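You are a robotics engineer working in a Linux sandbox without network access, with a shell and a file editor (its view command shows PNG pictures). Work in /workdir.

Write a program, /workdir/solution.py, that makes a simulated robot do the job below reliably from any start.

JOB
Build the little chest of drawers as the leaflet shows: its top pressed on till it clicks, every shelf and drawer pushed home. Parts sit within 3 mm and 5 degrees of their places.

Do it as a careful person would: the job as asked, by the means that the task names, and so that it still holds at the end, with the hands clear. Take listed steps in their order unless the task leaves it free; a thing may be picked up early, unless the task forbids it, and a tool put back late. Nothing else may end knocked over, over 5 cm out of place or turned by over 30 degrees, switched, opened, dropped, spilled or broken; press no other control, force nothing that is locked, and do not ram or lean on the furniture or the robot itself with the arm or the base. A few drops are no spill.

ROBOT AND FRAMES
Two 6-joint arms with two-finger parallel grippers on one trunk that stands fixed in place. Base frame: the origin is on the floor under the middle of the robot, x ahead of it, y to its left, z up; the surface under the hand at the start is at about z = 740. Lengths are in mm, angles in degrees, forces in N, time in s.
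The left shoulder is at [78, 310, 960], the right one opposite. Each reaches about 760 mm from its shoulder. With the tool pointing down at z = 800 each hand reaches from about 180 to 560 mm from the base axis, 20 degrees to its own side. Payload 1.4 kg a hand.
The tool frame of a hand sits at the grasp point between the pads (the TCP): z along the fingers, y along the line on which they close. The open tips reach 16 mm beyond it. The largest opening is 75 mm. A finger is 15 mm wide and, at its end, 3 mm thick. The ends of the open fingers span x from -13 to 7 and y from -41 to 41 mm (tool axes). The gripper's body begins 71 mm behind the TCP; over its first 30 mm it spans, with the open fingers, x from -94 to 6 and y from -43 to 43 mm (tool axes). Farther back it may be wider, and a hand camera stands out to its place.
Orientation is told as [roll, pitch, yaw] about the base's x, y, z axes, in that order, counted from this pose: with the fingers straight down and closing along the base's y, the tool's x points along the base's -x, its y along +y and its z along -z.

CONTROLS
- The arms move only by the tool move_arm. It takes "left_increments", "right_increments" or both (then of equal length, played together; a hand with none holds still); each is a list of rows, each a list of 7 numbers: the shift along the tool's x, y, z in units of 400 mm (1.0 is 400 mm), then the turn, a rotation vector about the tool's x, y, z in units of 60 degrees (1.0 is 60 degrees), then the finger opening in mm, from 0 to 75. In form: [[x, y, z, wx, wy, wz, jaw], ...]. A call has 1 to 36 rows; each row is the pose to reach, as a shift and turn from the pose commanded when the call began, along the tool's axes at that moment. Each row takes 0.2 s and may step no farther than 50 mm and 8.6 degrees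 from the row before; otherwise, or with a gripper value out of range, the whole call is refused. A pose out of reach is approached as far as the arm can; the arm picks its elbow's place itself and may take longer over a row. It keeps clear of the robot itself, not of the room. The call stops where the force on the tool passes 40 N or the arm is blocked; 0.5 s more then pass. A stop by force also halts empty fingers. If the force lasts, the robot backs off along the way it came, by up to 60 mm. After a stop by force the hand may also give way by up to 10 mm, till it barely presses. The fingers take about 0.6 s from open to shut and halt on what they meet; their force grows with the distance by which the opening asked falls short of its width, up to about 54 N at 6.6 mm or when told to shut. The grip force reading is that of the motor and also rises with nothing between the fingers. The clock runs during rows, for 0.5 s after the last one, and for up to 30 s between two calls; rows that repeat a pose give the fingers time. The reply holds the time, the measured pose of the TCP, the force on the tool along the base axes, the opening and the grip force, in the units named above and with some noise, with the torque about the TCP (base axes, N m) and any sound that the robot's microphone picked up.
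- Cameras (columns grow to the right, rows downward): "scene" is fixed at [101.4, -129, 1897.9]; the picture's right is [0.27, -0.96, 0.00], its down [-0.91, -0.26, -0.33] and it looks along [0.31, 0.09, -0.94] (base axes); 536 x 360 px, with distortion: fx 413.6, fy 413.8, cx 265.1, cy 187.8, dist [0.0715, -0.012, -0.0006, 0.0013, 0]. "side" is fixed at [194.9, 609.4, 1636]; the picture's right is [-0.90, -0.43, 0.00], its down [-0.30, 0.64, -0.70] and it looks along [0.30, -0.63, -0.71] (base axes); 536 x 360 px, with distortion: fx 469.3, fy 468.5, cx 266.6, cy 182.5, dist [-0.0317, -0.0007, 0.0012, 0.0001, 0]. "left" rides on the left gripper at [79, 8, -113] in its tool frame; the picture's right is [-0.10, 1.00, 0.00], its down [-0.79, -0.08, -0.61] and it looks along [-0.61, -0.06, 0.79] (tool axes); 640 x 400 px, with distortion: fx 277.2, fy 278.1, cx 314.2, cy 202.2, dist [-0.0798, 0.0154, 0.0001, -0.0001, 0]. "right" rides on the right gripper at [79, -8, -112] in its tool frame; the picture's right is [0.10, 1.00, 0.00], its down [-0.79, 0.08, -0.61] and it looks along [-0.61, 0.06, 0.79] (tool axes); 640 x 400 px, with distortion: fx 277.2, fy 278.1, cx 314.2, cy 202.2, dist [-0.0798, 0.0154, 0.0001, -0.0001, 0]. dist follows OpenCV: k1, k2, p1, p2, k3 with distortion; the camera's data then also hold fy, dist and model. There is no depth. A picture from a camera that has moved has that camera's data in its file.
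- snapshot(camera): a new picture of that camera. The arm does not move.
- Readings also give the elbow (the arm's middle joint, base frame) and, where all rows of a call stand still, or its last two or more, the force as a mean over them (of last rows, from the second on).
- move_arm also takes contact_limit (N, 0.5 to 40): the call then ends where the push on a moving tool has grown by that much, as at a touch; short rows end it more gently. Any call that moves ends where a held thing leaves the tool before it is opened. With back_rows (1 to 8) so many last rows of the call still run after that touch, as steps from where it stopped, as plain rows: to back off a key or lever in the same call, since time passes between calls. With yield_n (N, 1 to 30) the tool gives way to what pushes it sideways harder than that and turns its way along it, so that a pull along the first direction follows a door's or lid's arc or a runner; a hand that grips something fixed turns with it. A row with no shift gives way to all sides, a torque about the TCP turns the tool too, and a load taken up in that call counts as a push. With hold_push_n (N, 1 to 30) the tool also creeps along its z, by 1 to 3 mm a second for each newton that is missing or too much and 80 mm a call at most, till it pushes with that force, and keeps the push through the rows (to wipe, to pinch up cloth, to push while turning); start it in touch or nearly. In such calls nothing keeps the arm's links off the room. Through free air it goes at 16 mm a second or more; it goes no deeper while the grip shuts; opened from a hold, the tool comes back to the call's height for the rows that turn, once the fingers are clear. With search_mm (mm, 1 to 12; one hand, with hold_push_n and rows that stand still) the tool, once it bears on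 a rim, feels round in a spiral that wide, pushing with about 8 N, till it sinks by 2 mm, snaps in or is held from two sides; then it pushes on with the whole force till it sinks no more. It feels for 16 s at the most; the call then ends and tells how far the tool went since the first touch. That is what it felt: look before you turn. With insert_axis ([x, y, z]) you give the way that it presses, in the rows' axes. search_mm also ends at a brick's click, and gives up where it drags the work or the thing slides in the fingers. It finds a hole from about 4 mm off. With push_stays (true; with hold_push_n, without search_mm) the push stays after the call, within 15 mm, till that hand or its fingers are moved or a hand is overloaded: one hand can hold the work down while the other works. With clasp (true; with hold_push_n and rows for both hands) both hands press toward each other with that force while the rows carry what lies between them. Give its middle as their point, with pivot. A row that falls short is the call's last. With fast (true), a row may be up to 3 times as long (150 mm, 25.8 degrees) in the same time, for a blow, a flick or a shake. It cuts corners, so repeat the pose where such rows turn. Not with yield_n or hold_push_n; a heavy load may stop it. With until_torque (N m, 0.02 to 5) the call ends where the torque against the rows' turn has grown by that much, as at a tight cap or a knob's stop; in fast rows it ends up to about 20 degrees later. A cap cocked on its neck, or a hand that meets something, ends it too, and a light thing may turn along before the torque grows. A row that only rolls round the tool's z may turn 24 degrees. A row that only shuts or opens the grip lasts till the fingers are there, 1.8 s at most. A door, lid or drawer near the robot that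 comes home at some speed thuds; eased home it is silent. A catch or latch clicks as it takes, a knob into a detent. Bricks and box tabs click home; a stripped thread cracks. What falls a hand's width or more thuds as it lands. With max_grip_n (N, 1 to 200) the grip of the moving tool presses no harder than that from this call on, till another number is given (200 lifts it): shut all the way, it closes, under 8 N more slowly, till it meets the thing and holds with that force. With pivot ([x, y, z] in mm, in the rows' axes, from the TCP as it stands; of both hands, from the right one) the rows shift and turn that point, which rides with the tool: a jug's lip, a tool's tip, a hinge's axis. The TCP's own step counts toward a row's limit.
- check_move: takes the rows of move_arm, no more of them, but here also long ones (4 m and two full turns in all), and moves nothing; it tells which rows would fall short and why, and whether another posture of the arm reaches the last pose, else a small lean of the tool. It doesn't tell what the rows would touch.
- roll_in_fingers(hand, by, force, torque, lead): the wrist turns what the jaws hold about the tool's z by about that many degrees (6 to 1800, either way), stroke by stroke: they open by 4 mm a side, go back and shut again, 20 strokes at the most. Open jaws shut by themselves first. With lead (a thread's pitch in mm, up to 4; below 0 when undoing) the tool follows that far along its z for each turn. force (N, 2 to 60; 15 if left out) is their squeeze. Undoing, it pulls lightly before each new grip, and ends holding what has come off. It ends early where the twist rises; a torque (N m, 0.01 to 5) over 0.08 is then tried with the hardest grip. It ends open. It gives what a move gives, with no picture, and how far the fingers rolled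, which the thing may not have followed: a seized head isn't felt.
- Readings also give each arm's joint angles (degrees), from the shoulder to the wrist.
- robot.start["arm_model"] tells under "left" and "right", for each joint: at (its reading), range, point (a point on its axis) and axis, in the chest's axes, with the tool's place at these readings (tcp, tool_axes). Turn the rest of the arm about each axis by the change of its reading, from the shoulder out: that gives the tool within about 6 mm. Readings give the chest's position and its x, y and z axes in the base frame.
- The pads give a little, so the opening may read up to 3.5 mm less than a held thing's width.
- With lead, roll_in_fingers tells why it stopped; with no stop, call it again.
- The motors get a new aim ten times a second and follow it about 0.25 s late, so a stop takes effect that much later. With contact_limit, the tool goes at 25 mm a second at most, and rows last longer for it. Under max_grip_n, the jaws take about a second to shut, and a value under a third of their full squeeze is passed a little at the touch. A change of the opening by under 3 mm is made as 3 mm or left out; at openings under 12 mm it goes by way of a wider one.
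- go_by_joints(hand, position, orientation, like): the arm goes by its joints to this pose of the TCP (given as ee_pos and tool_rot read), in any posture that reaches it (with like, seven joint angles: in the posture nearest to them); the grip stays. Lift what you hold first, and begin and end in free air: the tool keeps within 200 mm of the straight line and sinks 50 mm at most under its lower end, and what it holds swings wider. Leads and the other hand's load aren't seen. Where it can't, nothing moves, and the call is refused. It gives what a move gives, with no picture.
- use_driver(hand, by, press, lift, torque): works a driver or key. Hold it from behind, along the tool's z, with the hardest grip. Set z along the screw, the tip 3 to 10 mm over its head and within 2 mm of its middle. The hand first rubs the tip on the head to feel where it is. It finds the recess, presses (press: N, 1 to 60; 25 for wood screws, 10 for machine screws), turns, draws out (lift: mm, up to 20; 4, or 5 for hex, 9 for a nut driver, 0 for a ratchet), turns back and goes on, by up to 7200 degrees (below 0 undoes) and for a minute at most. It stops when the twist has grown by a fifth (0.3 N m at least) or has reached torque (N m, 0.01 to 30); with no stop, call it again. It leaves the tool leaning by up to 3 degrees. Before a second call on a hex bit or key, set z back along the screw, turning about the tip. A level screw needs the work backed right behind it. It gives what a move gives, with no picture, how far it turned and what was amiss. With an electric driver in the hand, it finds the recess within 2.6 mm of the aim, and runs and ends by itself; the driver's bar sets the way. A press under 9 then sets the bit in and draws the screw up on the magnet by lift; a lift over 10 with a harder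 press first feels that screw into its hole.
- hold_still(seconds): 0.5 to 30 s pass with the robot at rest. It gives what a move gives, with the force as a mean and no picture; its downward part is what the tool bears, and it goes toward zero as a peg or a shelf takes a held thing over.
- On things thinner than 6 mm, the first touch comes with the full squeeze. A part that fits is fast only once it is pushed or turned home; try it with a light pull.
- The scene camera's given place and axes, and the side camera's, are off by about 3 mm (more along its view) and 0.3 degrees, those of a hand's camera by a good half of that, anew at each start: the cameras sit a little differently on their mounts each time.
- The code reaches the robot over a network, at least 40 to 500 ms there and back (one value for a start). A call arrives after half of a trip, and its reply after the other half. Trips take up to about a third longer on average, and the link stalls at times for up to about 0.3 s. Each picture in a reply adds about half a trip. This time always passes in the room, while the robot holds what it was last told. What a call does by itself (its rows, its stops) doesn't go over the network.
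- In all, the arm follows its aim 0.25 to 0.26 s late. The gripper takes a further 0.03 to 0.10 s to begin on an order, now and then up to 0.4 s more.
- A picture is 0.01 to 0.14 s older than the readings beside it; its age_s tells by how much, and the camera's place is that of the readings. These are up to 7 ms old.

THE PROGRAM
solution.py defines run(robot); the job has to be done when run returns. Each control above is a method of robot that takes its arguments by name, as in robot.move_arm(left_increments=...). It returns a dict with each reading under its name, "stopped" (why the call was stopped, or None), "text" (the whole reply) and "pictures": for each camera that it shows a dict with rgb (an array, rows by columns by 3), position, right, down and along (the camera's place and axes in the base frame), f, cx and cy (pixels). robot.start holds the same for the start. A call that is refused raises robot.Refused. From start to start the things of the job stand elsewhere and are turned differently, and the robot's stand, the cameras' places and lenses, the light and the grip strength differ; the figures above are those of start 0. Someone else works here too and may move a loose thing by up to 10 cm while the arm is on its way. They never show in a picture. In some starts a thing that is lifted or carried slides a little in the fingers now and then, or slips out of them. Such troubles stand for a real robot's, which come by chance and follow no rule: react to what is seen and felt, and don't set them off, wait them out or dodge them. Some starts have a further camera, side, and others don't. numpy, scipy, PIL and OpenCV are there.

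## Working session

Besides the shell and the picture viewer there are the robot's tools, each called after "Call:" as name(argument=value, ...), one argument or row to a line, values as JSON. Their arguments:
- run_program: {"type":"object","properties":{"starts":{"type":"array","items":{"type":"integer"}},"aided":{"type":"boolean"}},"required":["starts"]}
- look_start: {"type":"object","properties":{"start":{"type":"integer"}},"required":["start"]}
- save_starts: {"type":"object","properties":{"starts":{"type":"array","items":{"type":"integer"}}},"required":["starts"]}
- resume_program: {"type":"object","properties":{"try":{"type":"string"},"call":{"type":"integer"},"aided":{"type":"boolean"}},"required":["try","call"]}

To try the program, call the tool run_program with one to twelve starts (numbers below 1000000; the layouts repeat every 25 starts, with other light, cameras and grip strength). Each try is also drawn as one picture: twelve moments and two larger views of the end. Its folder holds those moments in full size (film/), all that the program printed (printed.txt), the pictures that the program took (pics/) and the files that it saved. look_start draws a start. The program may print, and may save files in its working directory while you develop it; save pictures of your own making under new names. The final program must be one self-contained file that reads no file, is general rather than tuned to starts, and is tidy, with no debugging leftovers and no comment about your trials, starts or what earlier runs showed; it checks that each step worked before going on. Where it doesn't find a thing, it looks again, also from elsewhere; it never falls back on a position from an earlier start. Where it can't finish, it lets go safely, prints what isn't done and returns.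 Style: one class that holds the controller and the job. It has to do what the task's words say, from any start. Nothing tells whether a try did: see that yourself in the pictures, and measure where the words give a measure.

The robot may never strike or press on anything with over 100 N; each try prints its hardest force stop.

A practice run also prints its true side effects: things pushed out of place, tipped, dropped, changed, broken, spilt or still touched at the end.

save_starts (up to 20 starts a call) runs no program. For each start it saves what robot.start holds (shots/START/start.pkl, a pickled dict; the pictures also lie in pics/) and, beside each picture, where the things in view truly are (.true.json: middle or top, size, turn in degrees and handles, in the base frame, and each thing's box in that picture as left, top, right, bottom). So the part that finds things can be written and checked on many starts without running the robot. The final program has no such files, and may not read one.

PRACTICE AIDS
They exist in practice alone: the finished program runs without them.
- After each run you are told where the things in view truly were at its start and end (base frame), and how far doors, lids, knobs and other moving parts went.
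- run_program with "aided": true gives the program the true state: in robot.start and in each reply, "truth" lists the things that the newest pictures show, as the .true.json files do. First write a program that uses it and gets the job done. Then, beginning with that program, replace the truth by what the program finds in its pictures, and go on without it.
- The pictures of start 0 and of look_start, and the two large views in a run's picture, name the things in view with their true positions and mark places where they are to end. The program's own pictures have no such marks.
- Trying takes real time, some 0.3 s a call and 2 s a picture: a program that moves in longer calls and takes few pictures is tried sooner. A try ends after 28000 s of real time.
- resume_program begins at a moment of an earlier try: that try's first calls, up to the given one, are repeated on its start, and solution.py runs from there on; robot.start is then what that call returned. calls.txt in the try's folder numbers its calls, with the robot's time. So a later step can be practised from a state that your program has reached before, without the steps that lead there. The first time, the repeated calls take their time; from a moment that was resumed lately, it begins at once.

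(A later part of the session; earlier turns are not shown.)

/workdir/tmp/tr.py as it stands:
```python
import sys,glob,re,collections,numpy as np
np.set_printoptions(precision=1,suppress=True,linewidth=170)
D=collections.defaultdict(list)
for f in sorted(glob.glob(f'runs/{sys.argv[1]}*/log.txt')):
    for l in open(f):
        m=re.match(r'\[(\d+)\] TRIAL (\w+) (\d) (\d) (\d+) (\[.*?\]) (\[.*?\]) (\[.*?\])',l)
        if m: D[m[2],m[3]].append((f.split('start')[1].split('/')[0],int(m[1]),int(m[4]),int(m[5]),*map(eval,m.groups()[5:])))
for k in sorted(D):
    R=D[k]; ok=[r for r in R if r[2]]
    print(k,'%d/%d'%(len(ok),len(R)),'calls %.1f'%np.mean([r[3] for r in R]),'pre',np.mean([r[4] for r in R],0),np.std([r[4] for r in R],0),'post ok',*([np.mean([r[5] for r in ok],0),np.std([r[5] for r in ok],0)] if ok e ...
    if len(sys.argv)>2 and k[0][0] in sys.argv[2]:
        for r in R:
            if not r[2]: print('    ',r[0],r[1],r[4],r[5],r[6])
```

Call:
run_program(
  starts=[26,27,32,33,35,175],
  aided=true,
)

```text
start 26: the program ran to its end; ended at 631 s after 268 calls; force stops 0; side effects: chest top is still touched; picture: runs/021_start26/film.png
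truly, at the start (base frame, mm): chest side middle [556.0, 278.0, 833.0], turned -90.0 degrees; chest divider middle [550.0, 234.0, 833.0], turned -90.0 degrees; chest side middle [556.0, 190.0, 833.0], turned -90.0 degrees; chest back panel middle [550.0, 317.0, 820.0], turned 0.0 degrees; chest shelf middle [375.0, 300.0, 761.0], turned -90.0 degrees; chest shelf middle [375.0, 214.0, 761.0], turned -90.0 degrees; chest shelf middle [375.0, 128.0, 761.0], turned -90.0 degrees; chest shelf middle [375.0, 42.0, 761.0], turned -90.0 degrees; blue screw drawer middle [304.0, -359.0, 768.0], turned 165.0 degrees; blue screw drawer middle [542.0, -260.0, 768.0], turned -90.0 degrees; yellow screw drawer middle [373.0, -141.0, 768.0], turned -104.0 degrees; yellow screw drawer middle [523.0, -501.0, 768.0], turned 157.0 degrees; red screw drawer middle [568.0, -357.0, 768.0], turned -75.0 degrees; red screw drawer middle [407.0, -281.0, 768.0], turned 175.0 degrees; chest top middle [545.0, 77.0, 771.0], turned 0.0 degrees; chest parts board middle [465.0, -100.0, 755.0], turned -90.0 degrees
truly, at the end (base frame, mm): chest side middle [551.0, -76.0, 838.0], turned -139.0 degrees; chest divider middle [497.0, -114.0, 846.0], turned -139.0 degrees; chest side middle [452.0, -162.0, 854.0], turned -139.0 degrees; chest back panel middle [539.0, -161.0, 848.0], turned -139.0 degrees; chest shelf middle [375.0, 300.0, 761.0], turned -90.0 degrees; chest shelf middle [375.0, 214.0, 761.0], turned -90.0 degrees; chest shelf middle [375.0, 128.0, 761.0], turned -90.0 degrees; chest shelf middle [375.0, 42.0, 761.0], turned -90.0 degrees; blue screw drawer middle [304.0, -359.0, 768.0], turned 165.0 degrees; blue screw drawer middle [543.0, -260.0, 768.0], turned -90.0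 degrees; yellow screw drawer middle [323.0, -153.0, 768.0], turned -108.0 degrees; yellow screw drawer middle [523.0, -501.0, 768.0], turned 157.0 degrees; red screw drawer middle [568.0, -357.0, 768.0], turned -75.0 degrees; red screw drawer middle [407.0, -281.0, 768.0], turned 175.0 degrees; chest top middle [507.0, -108.0, 936.0], turned 41.0 degrees; chest plinth middle [490.0, -119.0, 773.0], turned -139.0 degrees
Not done: press the top on, and all that follows.

start 27: the program ran to its end; ended at 1539 s after 837 calls; force stops 0; side effects: none; picture: runs/021_start27/film.png
truly, at the start (base frame, mm): chest side middle [556.0, 178.0, 833.0], turned -90.0 degrees; chest divider middle [550.0, 134.0, 833.0], turned -90.0 degrees; chest side middle [556.0, 90.0, 833.0], turned -90.0 degrees; chest back panel middle [550.0, 217.0, 820.0], turned 0.0 degrees; chest shelf middle [375.0, 200.0, 761.0], turned -90.0 degrees; chest shelf middle [375.0, 114.0, 761.0], turned -90.0 degrees; chest shelf middle [375.0, 28.0, 761.0], turned -90.0 degrees; chest shelf middle [375.0, -58.0, 761.0], turned -90.0 degrees; blue screw drawer middle [316.0, -536.0, 768.0], turned 164.0 degrees; blue screw drawer middle [542.0, -360.0, 768.0], turned -90.0 degrees; yellow screw drawer middle [382.0, -360.0, 768.0], turned -90.0 degrees; yellow screw drawer middle [545.0, -560.0, 768.0], turned 149.0 degrees; red screw drawer middle [543.0, -445.0, 768.0], turned -90.0 degrees; red screw drawer middle [340.0, -206.0, 768.0], turned 12.0 degrees; chest top middle [545.0, -23.0, 771.0], turned 0.0 degrees; hinge box middle [360.0, -835.0, 748.0], turned -6.0 degrees
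truly, at the end (base frame, mm): chest side middle [649.0, -142.0, 835.0], turned -133.0 degrees; chest divider middle [599.0, -186.0, 835.0], turned -133.0 degrees; chest side middle [558.0, -238.0, 835.0], turned -134.0 degrees; chest back panel middle [644.0, -229.0, 838.0], turned -134.0 degrees; chest shelf middle [375.0, 200.0, 761.0], turned -90.0 degrees; chest shelf middle [500.0, 109.0, 774.0], turned -90.0 degrees; chest shelf middle [623.0, -163.0, 815.0], turned -134.0 degrees; chest shelf middle [577.0, -210.0, 815.0], turned -133.0 degrees; blue screw drawer middle [316.0, -536.0, 768.0], turned 164.0 degrees; blue screw drawer middle [543.0, -360.0, 768.0], turned -90.0 degrees; yellow screw drawer middle [383.0, -360.0, 768.0], turned -90.0 degrees; yellow screw drawer middle [545.0, -560.0, 768.0], turned 149.0 degrees; red screw drawer middle [543.0, -445.0, 768.0], turned -90.0 degrees; red screw drawer middle [340.0, -207.0, 768.0], turned 12.0 degrees; chest top middle [599.0, -186.0, 926.0], turned 47.0 degrees
Not done: slide a shelf in, and all that follows.

start 32: the program ran to its end; ended at 1123 s after 538 calls; force stops 0; side effects: none; picture: runs/021_start32/film.png
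truly, at the start (base frame, mm): chest side middle [506.0, 328.0, 833.0], turned -90.0 degrees; chest divider middle [500.0, 284.0, 833.0], turned -90.0 degrees; chest side middle [506.0, 240.0, 833.0], turned -90.0 degrees; chest back panel middle [500.0, 367.0, 820.0], turned 0.0 degrees; chest shelf middle [325.0, 350.0, 761.0], turned -90.0 degrees; chest shelf middle [325.0, 264.0, 761.0], turned -90.0 degrees; chest shelf middle [325.0, 178.0, 761.0], turned -90.0 degrees; chest shelf middle [325.0, 92.0, 761.0], turned -90.0 degrees; blue screw drawer middle [296.0, -428.0, 768.0], turned 61.0 degrees; blue screw drawer middle [493.0, -210.0, 768.0], turned -90.0 degrees; yellow screw drawer middle [298.0, -200.0, 768.0], turned 58.0 degrees; yellow screw drawer middle [496.0, -458.0, 768.0], turned -142.0 degrees; red screw drawer middle [494.0, -345.0, 768.0], turned -90.0 degrees; red screw drawer middle [333.0, -295.0, 768.0], turned -90.0 degrees; chest top middle [523.0, 114.0, 771.0], turned -178.0 degrees; chest plinth middle [480.0, -60.0, 761.0], turned -90.0 degrees
truly, at the end (base frame, mm): chest side middle [556.0, -17.0, 835.0], turned -142.0 degrees; chest divider middle [500.0, -53.0, 835.0], turned -142.0 degrees; chest side middle [453.0, -99.0, 835.0], turned -141.0 degrees; chest back panel middle [539.0, -102.0, 838.0], turned -142.0 degrees; chest shelf middle [325.0, 350.0, 761.0], turned -90.0 degrees; chest shelf middle [439.0, -30.0, 861.0], turned -141.0 degrees; chest shelf middle [527.0, -34.0, 815.0], turned -142.0 degrees; chest shelf middle [475.0, -74.0, 815.0], turned -141.0 degrees; blue screw drawer middle [296.0, -428.0, 768.0], turned 61.0 degrees; blue screw drawer middle [493.0, -210.0, 768.0], turned -90.0 degrees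; yellow screw drawer middle [298.0, -200.0, 768.0], turned 58.0 degrees; yellow screw drawer middle [497.0, -458.0, 768.0], turned -142.0 degrees; red screw drawer middle [495.0, -345.0, 768.0], turned -90.0 degrees; red screw drawer middle [333.0, -295.0, 768.0], turned -90.0 degrees; chest top middle [501.0, -53.0, 926.0], turned -141.0 degrees; hinge box middle [310.0, -685.0, 748.0], turned -6.0 degrees
Not done: slide a shelf in, and all that follows.

start 33: the program ran to its end; ended at 1067 s after 492 calls; force stops 0; side effects: none; picture: runs/021_start33/film.png
truly, at the start (base frame, mm): chest side middle [556.0, 178.0, 833.0], turned -90.0 degrees; chest divider middle [550.0, 134.0, 833.0], turned -90.0 degrees; chest side middle [556.0, 90.0, 833.0], turned -90.0 degrees; chest back panel middle [550.0, 217.0, 820.0], turned 0.0 degrees; chest shelf middle [375.0, 200.0, 761.0], turned -90.0 degrees; chest shelf middle [375.0, 114.0, 761.0], turned -90.0 degrees; chest shelf middle [375.0, 28.0, 761.0], turned -90.0 degrees; chest shelf middle [375.0, -58.0, 761.0], turned -90.0 degrees; blue screw drawer middle [339.0, -333.0, 768.0], turned -72.0 degrees; blue screw drawer middle [542.0, -360.0, 768.0], turned -90.0 degrees; yellow screw drawer middle [336.0, -178.0, 768.0], turned -94.0 degrees; yellow screw drawer middle [520.0, -602.0, 768.0], turned -147.0 degrees; red screw drawer middle [378.0, -615.0, 768.0], turned -73.0 degrees; red screw drawer middle [383.0, -445.0, 768.0], turned -90.0 degrees; chest top middle [545.0, -23.0, 771.0], turned 0.0 degrees; chest parts board middle [465.0, -200.0, 755.0], turned -90.0 degrees
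truly, at the end (base frame, mm): chest side middle [569.0, -70.0, 835.0], turned -134.0 degrees; chest divider middle [519.0, -113.0, 835.0], turned -134.0 degrees; chest side middle [478.0, -165.0, 835.0], turned -134.0 degrees; chest back panel middle [564.0, -157.0, 838.0], turned -134.0 degrees; chest shelf middle [376.0, 200.0, 761.0], turned -90.0 degrees; chest shelf middle [376.0, 114.0, 761.0], turned -90.0 degrees; chest shelf middle [376.0, 28.0, 761.0], turned -90.0 degrees; chest shelf middle [497.0, -138.0, 815.0], turned -134.0 degrees; blue screw drawer middle [339.0, -334.0, 768.0], turned -72.0 degrees; blue screw drawer middle [543.0, -360.0, 768.0], turned -90.0 degrees; yellow screw drawer middle [336.0, -179.0, 768.0], turned -94.0 degrees; yellow screw drawer middle [520.0, -602.0, 768.0], turned -147.0 degrees; red screw drawer middle [378.0, -616.0, 768.0], turned -73.0 degrees; red screw drawer middle [383.0, -445.0, 768.0], turned -90.0 degrees; chest top middle [519.0, -113.0, 926.0], turned 46.0 degrees
Not done: slide a shelf in, and all that follows.

start 35: the program ran to its end; ended at 2115 s after 1011 calls; force stops 0; side effects: none; picture: runs/021_start35/film.png
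truly, at the start (base frame, mm): chest side middle [506.0, 328.0, 833.0], turned -90.0 degrees; chest divider middle [500.0, 284.0, 833.0], turned -90.0 degrees; chest side middle [506.0, 240.0, 833.0], turned -90.0 degrees; chest back panel middle [500.0, 367.0, 820.0], turned 0.0 degrees; chest shelf middle [325.0, 350.0, 761.0], turned -90.0 degrees; chest shelf middle [325.0, 264.0, 761.0], turned -90.0 degrees; chest shelf middle [325.0, 178.0, 761.0], turned -90.0 degrees; chest shelf middle [325.0, 92.0, 761.0], turned -90.0 degrees; blue screw drawer middle [344.0, -460.0, 768.0], turned 33.0 degrees; blue screw drawer middle [492.0, -210.0, 768.0], turned -90.0 degrees; yellow screw drawer middle [319.0, -163.0, 768.0], turned 17.0 degrees; yellow screw drawer middle [564.0, -418.0, 768.0], turned -41.0 degrees; red screw drawer middle [493.0, -295.0, 768.0], turned -90.0 degrees; red screw drawer middle [323.0, -295.0, 768.0], turned -102.0 degrees; chest top middle [495.0, 127.0, 771.0], turned 0.0 degrees; chest plinth middle [480.0, -60.0, 761.0], turned -90.0 degrees
truly, at the end (base frame, mm): chest side middle [565.0, -28.0, 835.0], turned -139.0 degrees; chest divider middle [511.0, -67.0, 835.0], turned -139.0 degrees; chest side middle [465.0, -115.0, 835.0], turned -139.0 degrees; chest back panel middle [552.0, -114.0, 838.0], turned -139.0 degrees; chest shelf middle [537.0, -46.0, 861.0], turned -139.0 degrees; chest shelf middle [487.0, -89.0, 861.0], turned -139.0 degrees; chest shelf middle [537.0, -46.0, 815.0], turned -139.0 degrees; chest shelf middle [487.0, -90.0, 815.0], turned -139.0 degrees; blue screw drawer middle [532.0, -41.0, 792.0], turned -139.0 degrees; blue screw drawer middle [483.0, -84.0, 792.0], turned -139.0 degrees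; yellow screw drawer middle [532.0, -41.0, 837.0], turned -139.0 degrees; yellow screw drawer middle [483.0, -84.0, 837.0], turned -139.0 degrees; red screw drawer middle [532.0, -41.0, 883.0], turned -139.0 degrees; red screw drawer middle [483.0, -84.0, 883.0], turned -139.0 degrees; chest top middle [511.0, -67.0, 926.0], turned 41.0 degrees; hinge box middle [310.0, -685.0, 748.0], turned -6.0 degrees

start 175: the program ran to its end; ended at 375 s after 181 calls; force stops 0; side effects: chest middle is still touched; picture: runs/021_start175/film.png
truly, at the start (base frame, mm): chest side middle [556.0, 228.0, 833.0], turned -90.0 degrees; chest divider middle [550.0, 184.0, 833.0], turned -90.0 degrees; chest side middle [556.0, 140.0, 833.0], turned -90.0 degrees; chest back panel middle [550.0, 267.0, 820.0], turned 0.0 degrees; chest shelf middle [375.0, 250.0, 761.0], turned -90.0 degrees; chest shelf middle [375.0, 164.0, 761.0], turned -90.0 degrees; chest shelf middle [375.0, 78.0, 761.0], turned -90.0 degrees; chest shelf middle [375.0, -8.0, 761.0], turned -90.0 degrees; blue screw drawer middle [439.0, -551.0, 768.0], turned 160.0 degrees; blue screw drawer middle [542.0, -310.0, 768.0], turned -90.0 degrees; yellow screw drawer middle [381.0, -281.0, 768.0], turned -16.0 degrees; yellow screw drawer middle [552.0, -557.0, 768.0], turned -156.0 degrees; red screw drawer middle [543.0, -395.0, 768.0], turned -90.0 degrees; red screw drawer middle [383.0, -395.0, 768.0], turned -90.0 degrees; chest top middle [545.0, 27.0, 771.0], turned 0.0 degrees; chest plinth middle [530.0, -160.0, 761.0], turned -90.0 degrees
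truly, at the end (base frame, mm): chest side middle [556.0, 228.0, 833.0], turned -90.0 degrees; chest divider middle [530.0, -30.0, 856.0], turned -159.0 degrees; chest side middle [481.0, -86.0, 835.0], turned -159.0 degrees; chest back panel middle [550.0, 267.0, 820.0], turned 0.0 degrees; chest shelf middle [375.0, 250.0, 761.0], turned -90.0 degrees; chest shelf middle [375.0, 164.0, 761.0], turned -90.0 degrees; chest shelf middle [375.0, 78.0, 761.0], turned -90.0 degrees; chest shelf middle [373.0, -3.0, 761.0], turned -82.0 degrees; blue screw drawer middle [439.0, -551.0, 768.0], turned 160.0 degrees; blue screw drawer middle [543.0, -310.0, 768.0], turned -90.0 degrees; yellow screw drawer middle [381.0, -281.0, 768.0], turned -16.0 degrees; yellow screw drawer middle [552.0, -557.0, 768.0], turned -156.0 degrees; red screw drawer middle [543.0, -395.0, 768.0], turned -90.0 degrees; red screw drawer middle [383.0, -395.0, 768.0], turned -90.0 degrees; chest top middle [372.0, 120.0, 786.0], turned 0.0 degrees; chest plinth middle [541.0, -57.0, 761.0], turned -159.0 degrees
Not done: stand the divider, and all that follows.
```

```bash
cd /workdir; cat > tmp/sum.sh <<'EOF'
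#!/bin/bash
# sum.sh RUN : troubles per start, short
for d in /workdir/runs/$1_start*; do echo "== ${d##*_start}: $(grep PUSHED $d/log.txt | sed -E 's/.*PUSHED (s)?(helf)?([a-z0-9]+) ([0-9]+) \[([-0-9.]+),.*moved ([0-9.]+).*/\1\3:\4c,\5,m\6/' | tr '\n' ' ')"; grep -E "TROUBLE|Traceback|Error|pop|thud" $d/log.txt | sed -E 's/TROUBLE //; s/slide //; s/ in the / : /' | cut -c1-110 | awk '{k=$0; sub(/^\[[0-9]+\] /,"",k); if(k!=p) printf "%s%s",(NR>1?"\n":""),$0; else printf " +"; p=k} END{if(NR)print ""}'; done
EOF
chmod +x tmp/sum.sh; tmp/sum.sh 021; python tmp/tr.py 021 | cut -c1-120 | sed 's/pre \[0. 0. 0.\] \[0. 0. 0.\]//'
```

```text
== 175: 
[128] stand the divider the divider does not sit in its place
[146] stand the divider something holds the left arm up + + + +
== 26: 
[219] press the top on the right arm was stopped
[232] press the top on something holds the right arm up +
[241] press the top on the chest is not where it was
[262] press the top on something holds the right arm up +
== 27: s3:48c,0.1,m61.9 s2:38c,-0.5,m29.2 
[484] a shelf : left hand cannot get at the shelf + + + + +
== 32: s1:21c,-3.7,m0.6 s1:8c,-4.0,m0.1 s1:8c,-3.4,m0.1 s1:8c,-0.0,m0.2 s0:20c,-0.2,m0.6 
[314] a shelf : shelf did not stay in
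[373] a shelf : shelf is not home + +
[524] a shelf : shelf did not stay in
[526] a shelf : left hand cannot get at the shelf + + + +
== 33: s0:20c,-4.2,m0.6 s0:8c,-3.6,m0.1 s0:9c,-3.3,m0.1 s0:8c,-3.3,m0.1 s0:8c,-3.5,m0.1 s0:8c,-3.4,m0.0 
[206] stand the left side the left side does not sit in its place +
[427] a shelf : shelf is not home + + + + +
== 35: s0:24c,-0.2,m8.0 s1:22c,-0.0,m0.3 s2:19c,1.3,m0.2 s3:19c,0.2,m0.5 b0:20c,-0.4,m0.1 b1:19c,2.2,m0.2 y0:23c,-0.2,m0.0 y1:19c,-0.0,m0.5 r0:18c,-2.0,m0.4 r1:17c,-0.2,m0.3 
[742] a yellow drawer : drawer slipped out of the fingers
('B', '0') 5/5 calls 12.8  post ok [2.3 1.2 2.8] [0.2 1.2 0.8]
('Db', '0') 2/2 calls 19.5  post ok [-2.2  0.3  0.9] [0.5 0.1 0.5]
('Dr', '0') 2/2 calls 12.5  post ok [-1.   0.2  0.4] [0.3 0.4 0.1]
('Dy', '0') 2/2 calls 14.0  post ok [-1.9 -0.3  0.6] [0.5 0.1 0.3]
('S', '0') 12/12 calls 15.1  post ok [-1.1 -0.1  0.5] [1.6 0.4 0.3]
('T', '0') 5/5 calls 8.8  post ok [ 0.4 -0.1  2. ] [0.1 0.2 0.2]
('U', '0') 19/27 calls 9.5  post ok [ 0.9 -1.   9. ] [0.7 0.8 2.5]
```

```bash
cd /workdir && ls && wc -l s/*.py
```

```text
build.sh
cmp.py
core.py
dev.py
ed.py
fitall.py
fitarm.py
fiterr.py
fitgeo.py
fitk.py
geo.py
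lg.sh
mont.py
off.py
pics
reach.py
runs
s
s_018
shots
solution.py
src
start0
t1.py
t_edges.py
t_scene.py
t_site.py
tmp
tools_truth.py
view.py
x.py
  371 s/a_geometry.py
  116 s/b_pictures.py
  266 s/c_arms.py
  383 s/d_seeing.py
  120 s/e_paths.py
  273 s/f_hands.py
  182 s/g_job.py
 1711 total
```

```bash
cd /workdir && tmp/sum.sh 021 2>&1 | cut -c1-200 | head -90
```

```text
== 175: 
[128] stand the divider the divider does not sit in its place
[146] stand the divider something holds the left arm up + + + +
== 26: 
[219] press the top on the right arm was stopped
[232] press the top on something holds the right arm up +
[241] press the top on the chest is not where it was
[262] press the top on something holds the right arm up +
== 27: s3:48c,0.1,m61.9 s2:38c,-0.5,m29.2 
[484] a shelf : left hand cannot get at the shelf + + + + +
== 32: s1:21c,-3.7,m0.6 s1:8c,-4.0,m0.1 s1:8c,-3.4,m0.1 s1:8c,-0.0,m0.2 s0:20c,-0.2,m0.6 
[314] a shelf : shelf did not stay in
[373] a shelf : shelf is not home + +
[524] a shelf : shelf did not stay in
[526] a shelf : left hand cannot get at the shelf + + + +
== 33: s0:20c,-4.2,m0.6 s0:8c,-3.6,m0.1 s0:9c,-3.3,m0.1 s0:8c,-3.3,m0.1 s0:8c,-3.5,m0.1 s0:8c,-3.4,m0.0 
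[206] stand the left side the left side does not sit in its place +
[427] a shelf : shelf is not home + + + + +
== 35: s0:24c,-0.2,m8.0 s1:22c,-0.0,m0.3 s2:19c,1.3,m0.2 s3:19c,0.2,m0.5 b0:20c,-0.4,m0.1 b1:19c,2.2,m0.2 y0:23c,-0.2,m0.0 y1:19c,-0.0,m0.5 r0:18c,-2.0,m0.4 r1:17c,-0.2,m0.3 
[742] a yellow drawer : drawer slipped out of the fingers
```

```bash
cd /workdir && cat s/a_geometry.py
```

```text
"""Builds the little chest of drawers with two arms, guided by the cameras on the hands.

One Kalman filter holds the pose of every part and the errors of both arms. Each picture updates
it by fitting the edges of the parts' models. Lengths are in mm. A part's frame has x toward the
back of the chest, y to the left and z up. A twist is (shift, rotation vector).
"""
from itertools import product
from types import SimpleNamespace

import cv2
import numpy as np
from scipy.ndimage import gaussian_filter1d
from scipy.sparse.csgraph import dijkstra
from scipy.spatial import ConvexHull
from scipy.spatial.transform import Rotation

DEG = np.pi / 180
HANDS = ("left", "right")


# ---------------------------------------------------------------- poses

def pose(turn=np.eye(3), place=(0, 0, 0)):
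    result = np.eye(4)
    result[:3, :3], result[:3, 3] = turn, place
    return result


def at(x=0, y=0, z=0, yaw=0, pitch=0, roll=0):
    return pose(Rotation.from_euler("xyz", [roll, pitch, yaw], degrees=True).as_matrix(), (x, y, z))


def tool_at(x, y, z, yaw=0, lean=0, roll=0):
    """Tool pose with the fingers down, then leaning forward by lean."""
    return at(x, y, z, yaw, -lean, roll) @ np.diag([-1., 1, -1, 1])


def about(point, x=0, y=0, z=0, **angles):
    """A turn about a point, and a shift."""
    return at(*np.add(point, (x, y, z)), **angles) @ at(*np.negative(point))


def inv(frame):
    return pose(frame[:3, :3].T, -frame[:3, :3].T @ frame[:3, 3])


def apply(frame, points):
    return np.asarray(points, float) @ frame[:3, :3].T + frame[:3, 3]


def twisted(twist):
    return pose(cv2.Rodrigues(np.asarray(twist[3:], float))[0], twist[:3])


def rotvec(turn):
    return Rotation.from_matrix(turn).as_rotvec()


def skew(v):
    return np.array([[0, -v[2], v[1]], [v[2], 0, -v[0]], [-v[1], v[0], 0]])


def adjoint(frame):
    turn = frame[:3, :3]
    return np.block([[turn, skew(frame[:3, 3]) @ turn], [np.zeros((3, 3)), turn]])


def unit(v):
    return v / np.maximum(np.linalg.norm(v, axis=-1, keepdims=True), 1e-9)


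def wrap(angle):
    return (angle + 180) % 360 - 180


def heading(frame):
    return np.arctan2(frame[1, 0], frame[0, 0]) / DEG


def apart(a, b):
    """Distance in mm and angle in degrees between two poses."""
    return np.linalg.norm(a[:3, 3] - b[:3, 3]), np.linalg.norm(rotvec(a[:3, :3].T @ b[:3, :3])) / DEG


def between(a, b, share):
    turn = rotvec(a[:3, :3].T @ b[:3, :3])
    return pose(a[:3, :3] @ cv2.Rodrigues(turn * share)[0], a[:3, 3] + share * (b[:3, 3] - a[:3, 3]))


def eased(count):
    """Shares of a way, for rows that start and end gently."""
    shares = np.arange(1, count + 1) / count
    return shares - np.sin(2 * np.pi * shares) / (8 * np.pi)


def root(covariance):
    values, vectors = np.linalg.eigh(covariance)
    return vectors * np.sqrt(np.maximum(values, 0))


# ---------------------------------------------------------------- shapes

def box(x0, x1, y0, y1, z0, z1):
    return np.array(list(product((x0, x1), (y0, y1), (z0, z1))), float)


def make_shape(pieces, plain=()):
    """A union of convex pieces. The plain pieces hide things but give no edges to fit."""
    planes, lines = [], []
    for number, corners in enumerate([*pieces, *plain]):
        faces = np.unique(ConvexHull(corners).equations.round(6), axis=0)
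        planes.append(faces)
        touch = np.abs(corners @ faces[:, :3].T + faces[:, 3]) < 1e-3
        if number < len(pieces):
            lines += [(corners[i], corners[j]) for i in range(len(corners)) for j in range(i)
                      if (touch[i] & touch[j]).sum() >= 2]
    most = max(map(len, planes))
    corners = np.vstack([*pieces, *plain])
    shape = SimpleNamespace(low=corners.min(0), high=corners.max(0), corners=corners,
                            planes=np.array([np.vstack([f] + [f[:1]] * (most - len(f))) for f in planes]))
    shape.edges = outer_edges(shape, lines)
    return shape


def outside(shape, points):
    """How far points lie outside a shape (a lower bound); below zero inside it."""
    normals = shape.planes[..., :3].reshape(-1, 3)
    depth = (points @ normals.T).reshape(points.shape[:-1] + shape.planes.shape[:2]) + shape.planes[..., 3]
    return depth.max(-1).min(-1)


def outer_edges(shape, lines):
    """Of the pieces' edges, the stretches that are creases of the whole shape."""
    angles = (np.arange(24) + .37) * np.pi / 12
    found = {}
    for a, b in lines:
        along = unit(b - a)
        along = along * np.sign(along[np.argmax(np.abs(along))])
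        foot = a - (a @ along) * along
        across = unit(np.cross(along, np.eye(3)[np.argmin(np.abs(along))]))
        ring = .2 * (np.outer(np.cos(angles), across) + np.outer(np.sin(angles), np.cross(along, across)))
        cuts = np.unique(np.clip(shape.corners @ along, *sorted((a @ along, b @ along))).round(3))
        filled = (outside(shape, foot + ((cuts[1:] + cuts[:-1]) / 2)[:, None, None] * along + ring) < 0).sum(1)
        spans = found.setdefault(tuple(np.r_[along, foot].round(2)), (along, foot, []))[2]
        spans += [(s, e) for s, e, count in zip(cuts, cuts[1:], filled) if count % 12]
    edges = []
    for along, foot, spans in found.values():
        joined = []
        for start, end in sorted(spans):
            if joined and start < joined[-1][1] + .01:
                joined[-1][1] = max(end, joined[-1][1])
            else:
                joined.append([start, end])
        edges += [(foot + s * along, foot + e * along) for s, e in joined if e - s > 2.4]
    return np.array(edges).reshape(-1, 2, 3)


def first_hit(shape, origin, rays, grow):
    """Where each ray origin + t * ray enters the shape; infinite where it misses."""
    result = np.full(len(rays), np.inf)
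    with np.errstate(divide="ignore", invalid="ignore"):
        t0, t1 = (shape.low - grow - origin) / rays, (shape.high + grow - origin) / rays
        near = np.flatnonzero(np.minimum(t0, t1).max(1) < np.maximum(t0, t1).min(1))
        if len(near):
            normals = shape.planes[..., :3]
            slope = (rays[near] @ normals.reshape(-1, 3).T).reshape(len(near), *normals.shape[:2])
            t = -(normals @ origin + shape.planes[..., 3] - grow) / slope
            enter, leave = np.where(slope < 0, t, -np.inf).max(2), np.where(slope >= 0, t, np.inf).min(2)
            result[near] = np.where((enter < leave) & (leave > 0), enter, np.inf).min(1)
    return result


# ---------------------------------------------------------------- the kit

PITCH = 66.          # from the divider's middle to a side's
PLINTH_HEIGHT = 24.
PANEL_HEIGHT = 130.6  # between the shoulders
GROOVES = (39.2, 84.7)
GROOVE_WIDTH, GROOVE_DEPTH = 7.2, 3.8
BACK_GROOVE = (58., 65.2)
BOARD_TOP = 749.
RACK_HEIGHT, RAIL_HEIGHT = 22., 9.


def mortised(half_x, z0, z1):
    ys = [-84, *[y + side * 6.4 for y in (-PITCH, 0, PITCH) for side in (-1, 1)], 84]
    webs = [box(-32.5, 32.5, y0, y1, z0, z1) for y0, y1 in zip(ys[::2], ys[1::2])]
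    return [box(-half_x, -32.5, -84, 84, z0, z1), box(32.5, half_x, -84, 84, z0, z1), *webs]


def panel(left, right):
    """An upright, its origin at the lower shoulder; left and right tell which faces have grooves."""
    thick = (-5.75, 5.75)  # as the rounded edges look
    thin = (thick[0] + GROOVE_DEPTH * right, thick[1] - GROOVE_DEPTH * left)
    zs = [0, *[z + w for z in GROOVES for w in (0, GROOVE_WIDTH)], PANEL_HEIGHT]
    pieces = [box(-57.8, BACK_GROOVE[0], *(thin if i % 2 else thick), zs[i], zs[i + 1]) for i in range(5)]
    if left != right:
        pieces += [box(*BACK_GROOVE, *thin, 0, PANEL_HEIGHT), box(BACK_GROOVE[1], 69.8, *thick, 0, PANEL_HEIGHT)]
    top = PANEL_HEIGHT + 12.8
    return pieces + [np.vstack([box(-32, 32, *thick, -17, 0), box(-30, 30, -4, 4, -20, -20)[::2]]),
                     np.vstack([box(-32, 32, *thick, PANEL_HEIGHT, top - 6.5), box(-29, 29, -3, 3, top, top)[::2]])]


def peg(x0, x1, radius, z):
    return np.array([(x, radius * np.cos(a), z + radius * np.sin(a))
                     for x in (x0, x1) for a in np.arange(8) * np.pi / 4])


SHAPES = {
    "board": make_shape([box(-170, 170, -440, 440, -9, 0), box(12.3, 160, 271.5, 436.5, 0, RACK_HEIGHT),
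                         *[box(x - 5, x + 5, 105, 436.5, 0, RAIL_HEIGHT) for x in (-125, -55)]]),
    "plinth": make_shape([*mortised(74, 3, PLINTH_HEIGHT), box(-74, 74, -84, 84, 0, 3)]),
    "top": make_shape([*mortised(70, 0, 12), box(-7.8, 7.8, -47, 47, 31.5, 43.4),
                       *[box(-7, 7, y - 5, y + 5, 12, 31.5) for y in (-36, 36)]]),
    "left side": make_shape(panel(False, True)),
    "divider": make_shape(panel(True, True)),
    "right side": make_shape(panel(True, False)),
    "back": make_shape([box(-3, 3, -63.5, 63.5, 0, 130)]),
    "shelf": make_shape([box(-58, 58, -30, 30, 0, 6)]),
    "drawer": make_shape([box(-57.3, 57.3, -26, 26, 0, 4), *[box(-57.3, 57.3, *y, 4, 38) for y in ((-26, -22.5), (22.5, 26))],
                          box(-57.3, -50.3, -22.5, 22.5, 4, 38), box(53.2, 57.3, -22.5, 22.5, 4, 38)],
                         [peg(-65, -57, 4, 19), peg(-73, -65, 8, 19)]),
}
DRAWER_BOX = make_shape([], [box(-57, 57, -26, 26, 0, 38)])
KNOB = np.array([(x, 8 * np.cos(a), 19 + 8 * np.sin(a)) for x in (-72.5, -65.5) for a in np.arange(12) * np.pi / 6])
# Beside the board the hands keep out of the leaflet behind it and the boxes to its right.
SURROUNDINGS = make_shape([], [np.vstack([box(205, 600, -300, 380, -9, -9), box(340, 600, -300, 380, 380, 380)]),
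                               box(-300, 400, -900, -580, -9, 70)])
RACK_SLOTS = {"right side": at(85, 290, RACK_HEIGHT), "divider": at(85, 334, RACK_HEIGHT),
              "left side": at(85, 378, RACK_HEIGHT), "back": at(85, 417, 6, 90)}
WEIGHTS = {"plinth": 3.5, "top": 1.9, "left side": 1.4, "right side": 1.4, "divider": 1.25, "back": .65, "shelf": .25,
           "drawer": .45}
HANDLE_SPOTS = {"plinth": box(-4, 4, -33, 33, PLINTH_HEIGHT, PLINTH_HEIGHT), "top": box(-3, 3, -33, 33, 43.4, 43.4)}
FACE_HEIGHT = {"board": 0, "plinth": PLINTH_HEIGHT, "top": 12, "shelf": 6, "drawer": 38}

# Places over the board (x, y, z, yaw, lean, roll) from which each hand looks at it.
TOURS = {
    "left": [(-150, 280, 250, -5, 10, 0), (-130, 390, 200, -45, 30, 0), (-80, 270, 250, -80, 15, 12),
             (-130, 240, 140, -40, 45, 15), (-160, 170, 160, 30, 20, -12), (-30, 170, 230, -20, 35, -10),
             (-120, 150, 150, -65, 25, -10)],
    "right": [(-140, -100, 250, 10, 10, 0), (-130, -300, 190, 45, 25, 0), (-40, -280, 200, -45, 5, 10),
              (-30, -220, 170, 0, 12, -10), (-140, 0, 160, -45, 12, 0), (-110, 60, 170, 15, 35, 12),
              (-20, -30, 230, 70, 30, -12)],
}


def grips(opening, width, tools):
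    """Tool poses in a part's frame, the better ones first, with the jaws' opening and the width that they shut on."""
    return [SimpleNamespace(tool=tool, opening=opening, width=width) for tool in tools]


TOP_GRIPS = grips(40, 16, [tool_at(0, 0, 39, yaw, lean) for lean in (15, 25, 35, 45, 0) for yaw in (90, -90)])
PLINTH_GRIPS = grips(60, 53, [tool_at(0, y, PLINTH_HEIGHT + 3, yaw, lean)
                              for lean in (10, 0, 20) for y in (-33, 33) for yaw in (0, 180)])
UPRIGHT_GRIPS = grips(32, 12, [tool_at(-46, 0, 70, 0, lean) for lean in (50, 45, 55)])
BACK_GRIPS = grips(30, 6, [tool_at(0, 52, 65, -90, lean) for lean in (55, 50, 60)])
BACK_SECOND_GRIPS = grips(40, 6, [tool_at(0, -35, 122, 90, lean) for lean in (64, 60, 68)])
FRONT_GRIPS = {"shelf": grips(74, 60, [tool_at(-54, 0, 11, 0, lean) for lean in (32, 26, 20)]),
               "drawer": grips(72, 52, [tool_at(-47, 0, 28, 0, lean) for lean in (42, 35, 28)])}
MOVING_GRIPS = {
    "shelf": grips(74, 60, [tool_at(x, 0, 14, yaw, lean) for lean in (5, 20) for x in (-10, 0) for yaw in (0, 180)]),
    "drawer": [*grips(72, 52, [at(yaw=yaw) @ tool_at(x, 0, 31, 0, lean)
                               for x in (0, -30, 30) for lean in (10, 25, 40, -5) for yaw in (0, 180)]),
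               *grips(28, 3.5, [tool_at(x, y, 35, yaw, lean)
                                for x in (0, -25, 25) for y in (-24.2, 24.2) for lean in (10, 25) for yaw in (0, 180)]),
               *grips(30, 4, [tool_at(55.2, 0, 36, yaw, lean) for lean in (10, 25, 40) for yaw in (90, -90)])],
}
# Places on the board where a part may be laid to be gripped anew.
STAGES = {"shelf": [at(36, v, RACK_HEIGHT) for v in (312, 356, 398)],
          "drawer": [at(u, v, RAIL_HEIGHT, yaw) for u, yaw in ((-90, -35), (-80, -45), (-90, 35), (-90, 145), (-90, 215))
                     for v in range(165, 380, 40)]}
SPARE_PLACES = [at(u, v, 0, yaw) for v in range(20, -380, -60) for u in (-80, 0, 80) for yaw in range(-180, 180, 45)]


def entry(way, tips, goal, within, fits, sway, stops, wiggle=None):
    """How a part goes into its seat, all in the seat's frame.

    The stops are poses with the rows to each; the first tip is lined up at the first stop to within so many mm.
    The part has entered once all tips lie where the goal puts them, but for the mm of fits. A part with a
    wiggle is then fed on as far as the hand has room. Sway and wiggle hold x, y, z and yaw.
    """
    return SimpleNamespace(way=np.array(way, float), tips=tips, goal=goal, within=within, fits=fits, sway=sway,
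                           stops=stops, wiggle=wiggle)


def back_stop(x, y, z, roll):
    return about((0, 63.5, 0), x, y, z, roll=roll)


def shelf_stop(x, y, yaw):
    return about((58, 30, 3), x, y, yaw=yaw)


def drawer_entry(before, at_edge, after, pitch):
    """The heights lay the drawer against the plinth, the shelf under it or the top."""
    stops = [(-137, -4, before, 1, 1), (-122, -4, before, 1, 5), (-119, -4, at_edge, 1, 4), (-108.5, -4, at_edge, 1, 7),
             (-107, 3, after, 1, 9), (-104, 2.5, after, .4, 7), (-98, 0, 0, 0, 4)]
    return entry((1, 0, 0), [(57, 0, 0)], at(-98), (3, 1.5, 1.5), (8, 3, 3), (0, 1, 1, 0),
                 [(about((57, 26, 0), x, y, z, yaw=-8 * tilt, pitch=pitch * tilt), rows) for x, y, z, tilt, rows in stops],
                 (0, 0, 0, 0))


# The arms are too soft to hit a slot blindly. So one corner leads, is laid against a wall, and the rest follows.
UPRIGHT_ENTRY = entry((0, 0, -1), [(0, 0, -20)], at(z=6), (2, 1.5, 3), (2.2, 2.2, 11.8), (1.5, 2, 0, 0),
                      [(at(-1.5, 0, 24), 1), (at(-1.5, 0, 20), 3), (at(-4, -.5, 13), 14), (at(-5, -1, 6), 7)])
TOP_ENTRY = entry((0, 0, -1), [(0, 0, 0)], at(), (1.5, 1.5, 3), (2.5, 2.5, 7), (1.5, 1.5, 0, 0),
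                  [(at(z=18), 1), (at(z=13), 3), (at(0, -2, 6), 14), (at(0, -3, -3), 5)])
BACK_ENTRY = entry((0, 0, -1), [(0, 63, 0), (0, -63, 0)], at(-1, 0, 105), (1.2, 2, 3), (3.5, 4, 12), (2.5, 0, 0, 0),
                   [(back_stop(2.5, -9, 135, -10), 1), (back_stop(2.5, -9, 115, -10), 8), (back_stop(-1.5, -9, 115, -10), 4),
                    (back_stop(-1, -1.5, 115, -10), 12), (back_stop(-1, 2, 113, -5), 8), (at(-.5, 1.5, 111), 6),
                    (at(-.5, -1.5, 109), 10), (at(-1, 0, 105), 6)], (2, 0, 0, 1.2))
SHELF_ENTRY = entry((1, 0, 0), [(58, 0, 3)], at(-99), (3, 1.5, 1.5), (8, 2.5, 2.5), (0, 0, 2.5, 0),
                    [(shelf_stop(-122, -8, -10), 1), (shelf_stop(-109, -8, -10), 5), (shelf_stop(-108.5, 3, -10), 14),
                     (shelf_stop(-106, 3, -5), 6), (at(-103, 1.5), 8), (at(-99), 3)], (0, 0, 0, 0))
DRAWER_ENTRIES = {"blue": drawer_entry(4, -2, -2, 2), "yellow": drawer_entry(4, 4, -2.5, -8),
                  "red": drawer_entry(-3, 3.5, 2, -4)}
DRAWER_FLOORS = {"blue": 0, "yellow": GROOVES[0] + 6, "red": GROOVES[1] + 6}
BACK_SEAT = at(np.mean(BACK_GROOVE), 0, PLINTH_HEIGHT)
WORK_POSES = {  # in the chest's frame
    "left": [*[tool_at(-46, y, z, 0, 50) for y in (-66, 66) for z in (94, 134)],
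             *[tool_at(x, y, z, 0, lean) for x in (-72, -170) for y in (-33, 33) for z, lean in ((48, 62), (122, 72))],
             *[tool_at(x, y, z, 0, 35) for x in (-105, -190) for y in (-33, 33) for z in (52, 144)]],
    "right": [BACK_SEAT @ at(z=22) @ BACK_ENTRY.stops[0][0] @ BACK_SECOND_GRIPS[0].tool, tool_at(0, 0, 217, 90, 45)],
}


def pusher(kind, seat):
    """The tool's pose, seen from a shelf or drawer, with the fingertips on its front and the hand clear of the top."""
    high = seat[2, 3] > 100
    height = 3 if kind == "shelf" else 9 if high else 25
    return tool_at(-SHAPES[kind].high[0], 0, height, 0, 72 if high else 62) @ at(8, 0, -16)


# The hand in its tool frame; a finger's y counts from its pad.
EYE, GAZE = np.array([79, 0, -113]), np.array([-.31, 0, .95])  # the camera and its freest line of sight
FINGER = make_shape([], [np.array([[8, 0, 15], [-8, 0, 16], [-52, 0, -46], [-92, 0, -68], [12, 0, -75], [8, 3.5, 15],
                                   [-8, 3.5, 16], [7, 14.5, -29], [7, 24, -52], [7, 25, -70], [-60, 25, -70.]])])
FINGER_EDGE = np.vstack([np.linspace((8, 0, 15), (-8, 0, 16), 20), np.linspace((-8, 0, 16), (-20, 0, -1), 20)])
PALM = make_shape([], [box(-94, 10, -46, 46, -125, -66), box(-80, -8, -36, 36, -215, -125),
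                       box(-10, 92, -20, 20, -130, -100)])
HAND_BODY = make_shape([], [box(-94, 10, -46, 46, -125, -66), box(-80, -8, -36, 36, -215, -125)])
LINK = make_shape([], [box(-45, 45, -45, 45, -45, 45)])


def finger_frames(gap):
    return [at(y=gap / 2), at(y=-gap / 2) @ np.diag([1., -1, 1, 1])]


def skin(shape, spacing):
    """Points spread over the edges and faces of a shape's pieces."""
    a, b = np.triu_indices(len(shape.corners), 1)
    share = np.linspace(0, 1, 25)[:, None, None]
    points = (shape.corners[a] * share + shape.corners[b] * (1 - share)).reshape(-1, 3)
    points = np.vstack([shape.corners, points[np.abs(outside(shape, points)) < .01]])
    _, first = np.unique((points / spacing).round(), axis=0, return_index=True)
    return np.unique(np.vstack([shape.corners, points[first]]), axis=0)


FINGER_SKIN, PALM_SKIN = skin(FINGER, 9), skin(PALM, 22)
SKINS = {kind: skin(shape, 25) for kind, shape in SHAPES.items()}


def backed_off(thing, tool, way):
    """A tool pose drawn back from a grip: upward from a thing that lies, along the fingers from one that stands."""
    return at(z=way) @ tool if thing.kind in FACE_HEIGHT else tool @ at(z=-way)


def hand_points(gap):
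    return np.vstack([apply(frame, FINGER_SKIN) for frame in finger_frames(gap)] + [PALM_SKIN])
```

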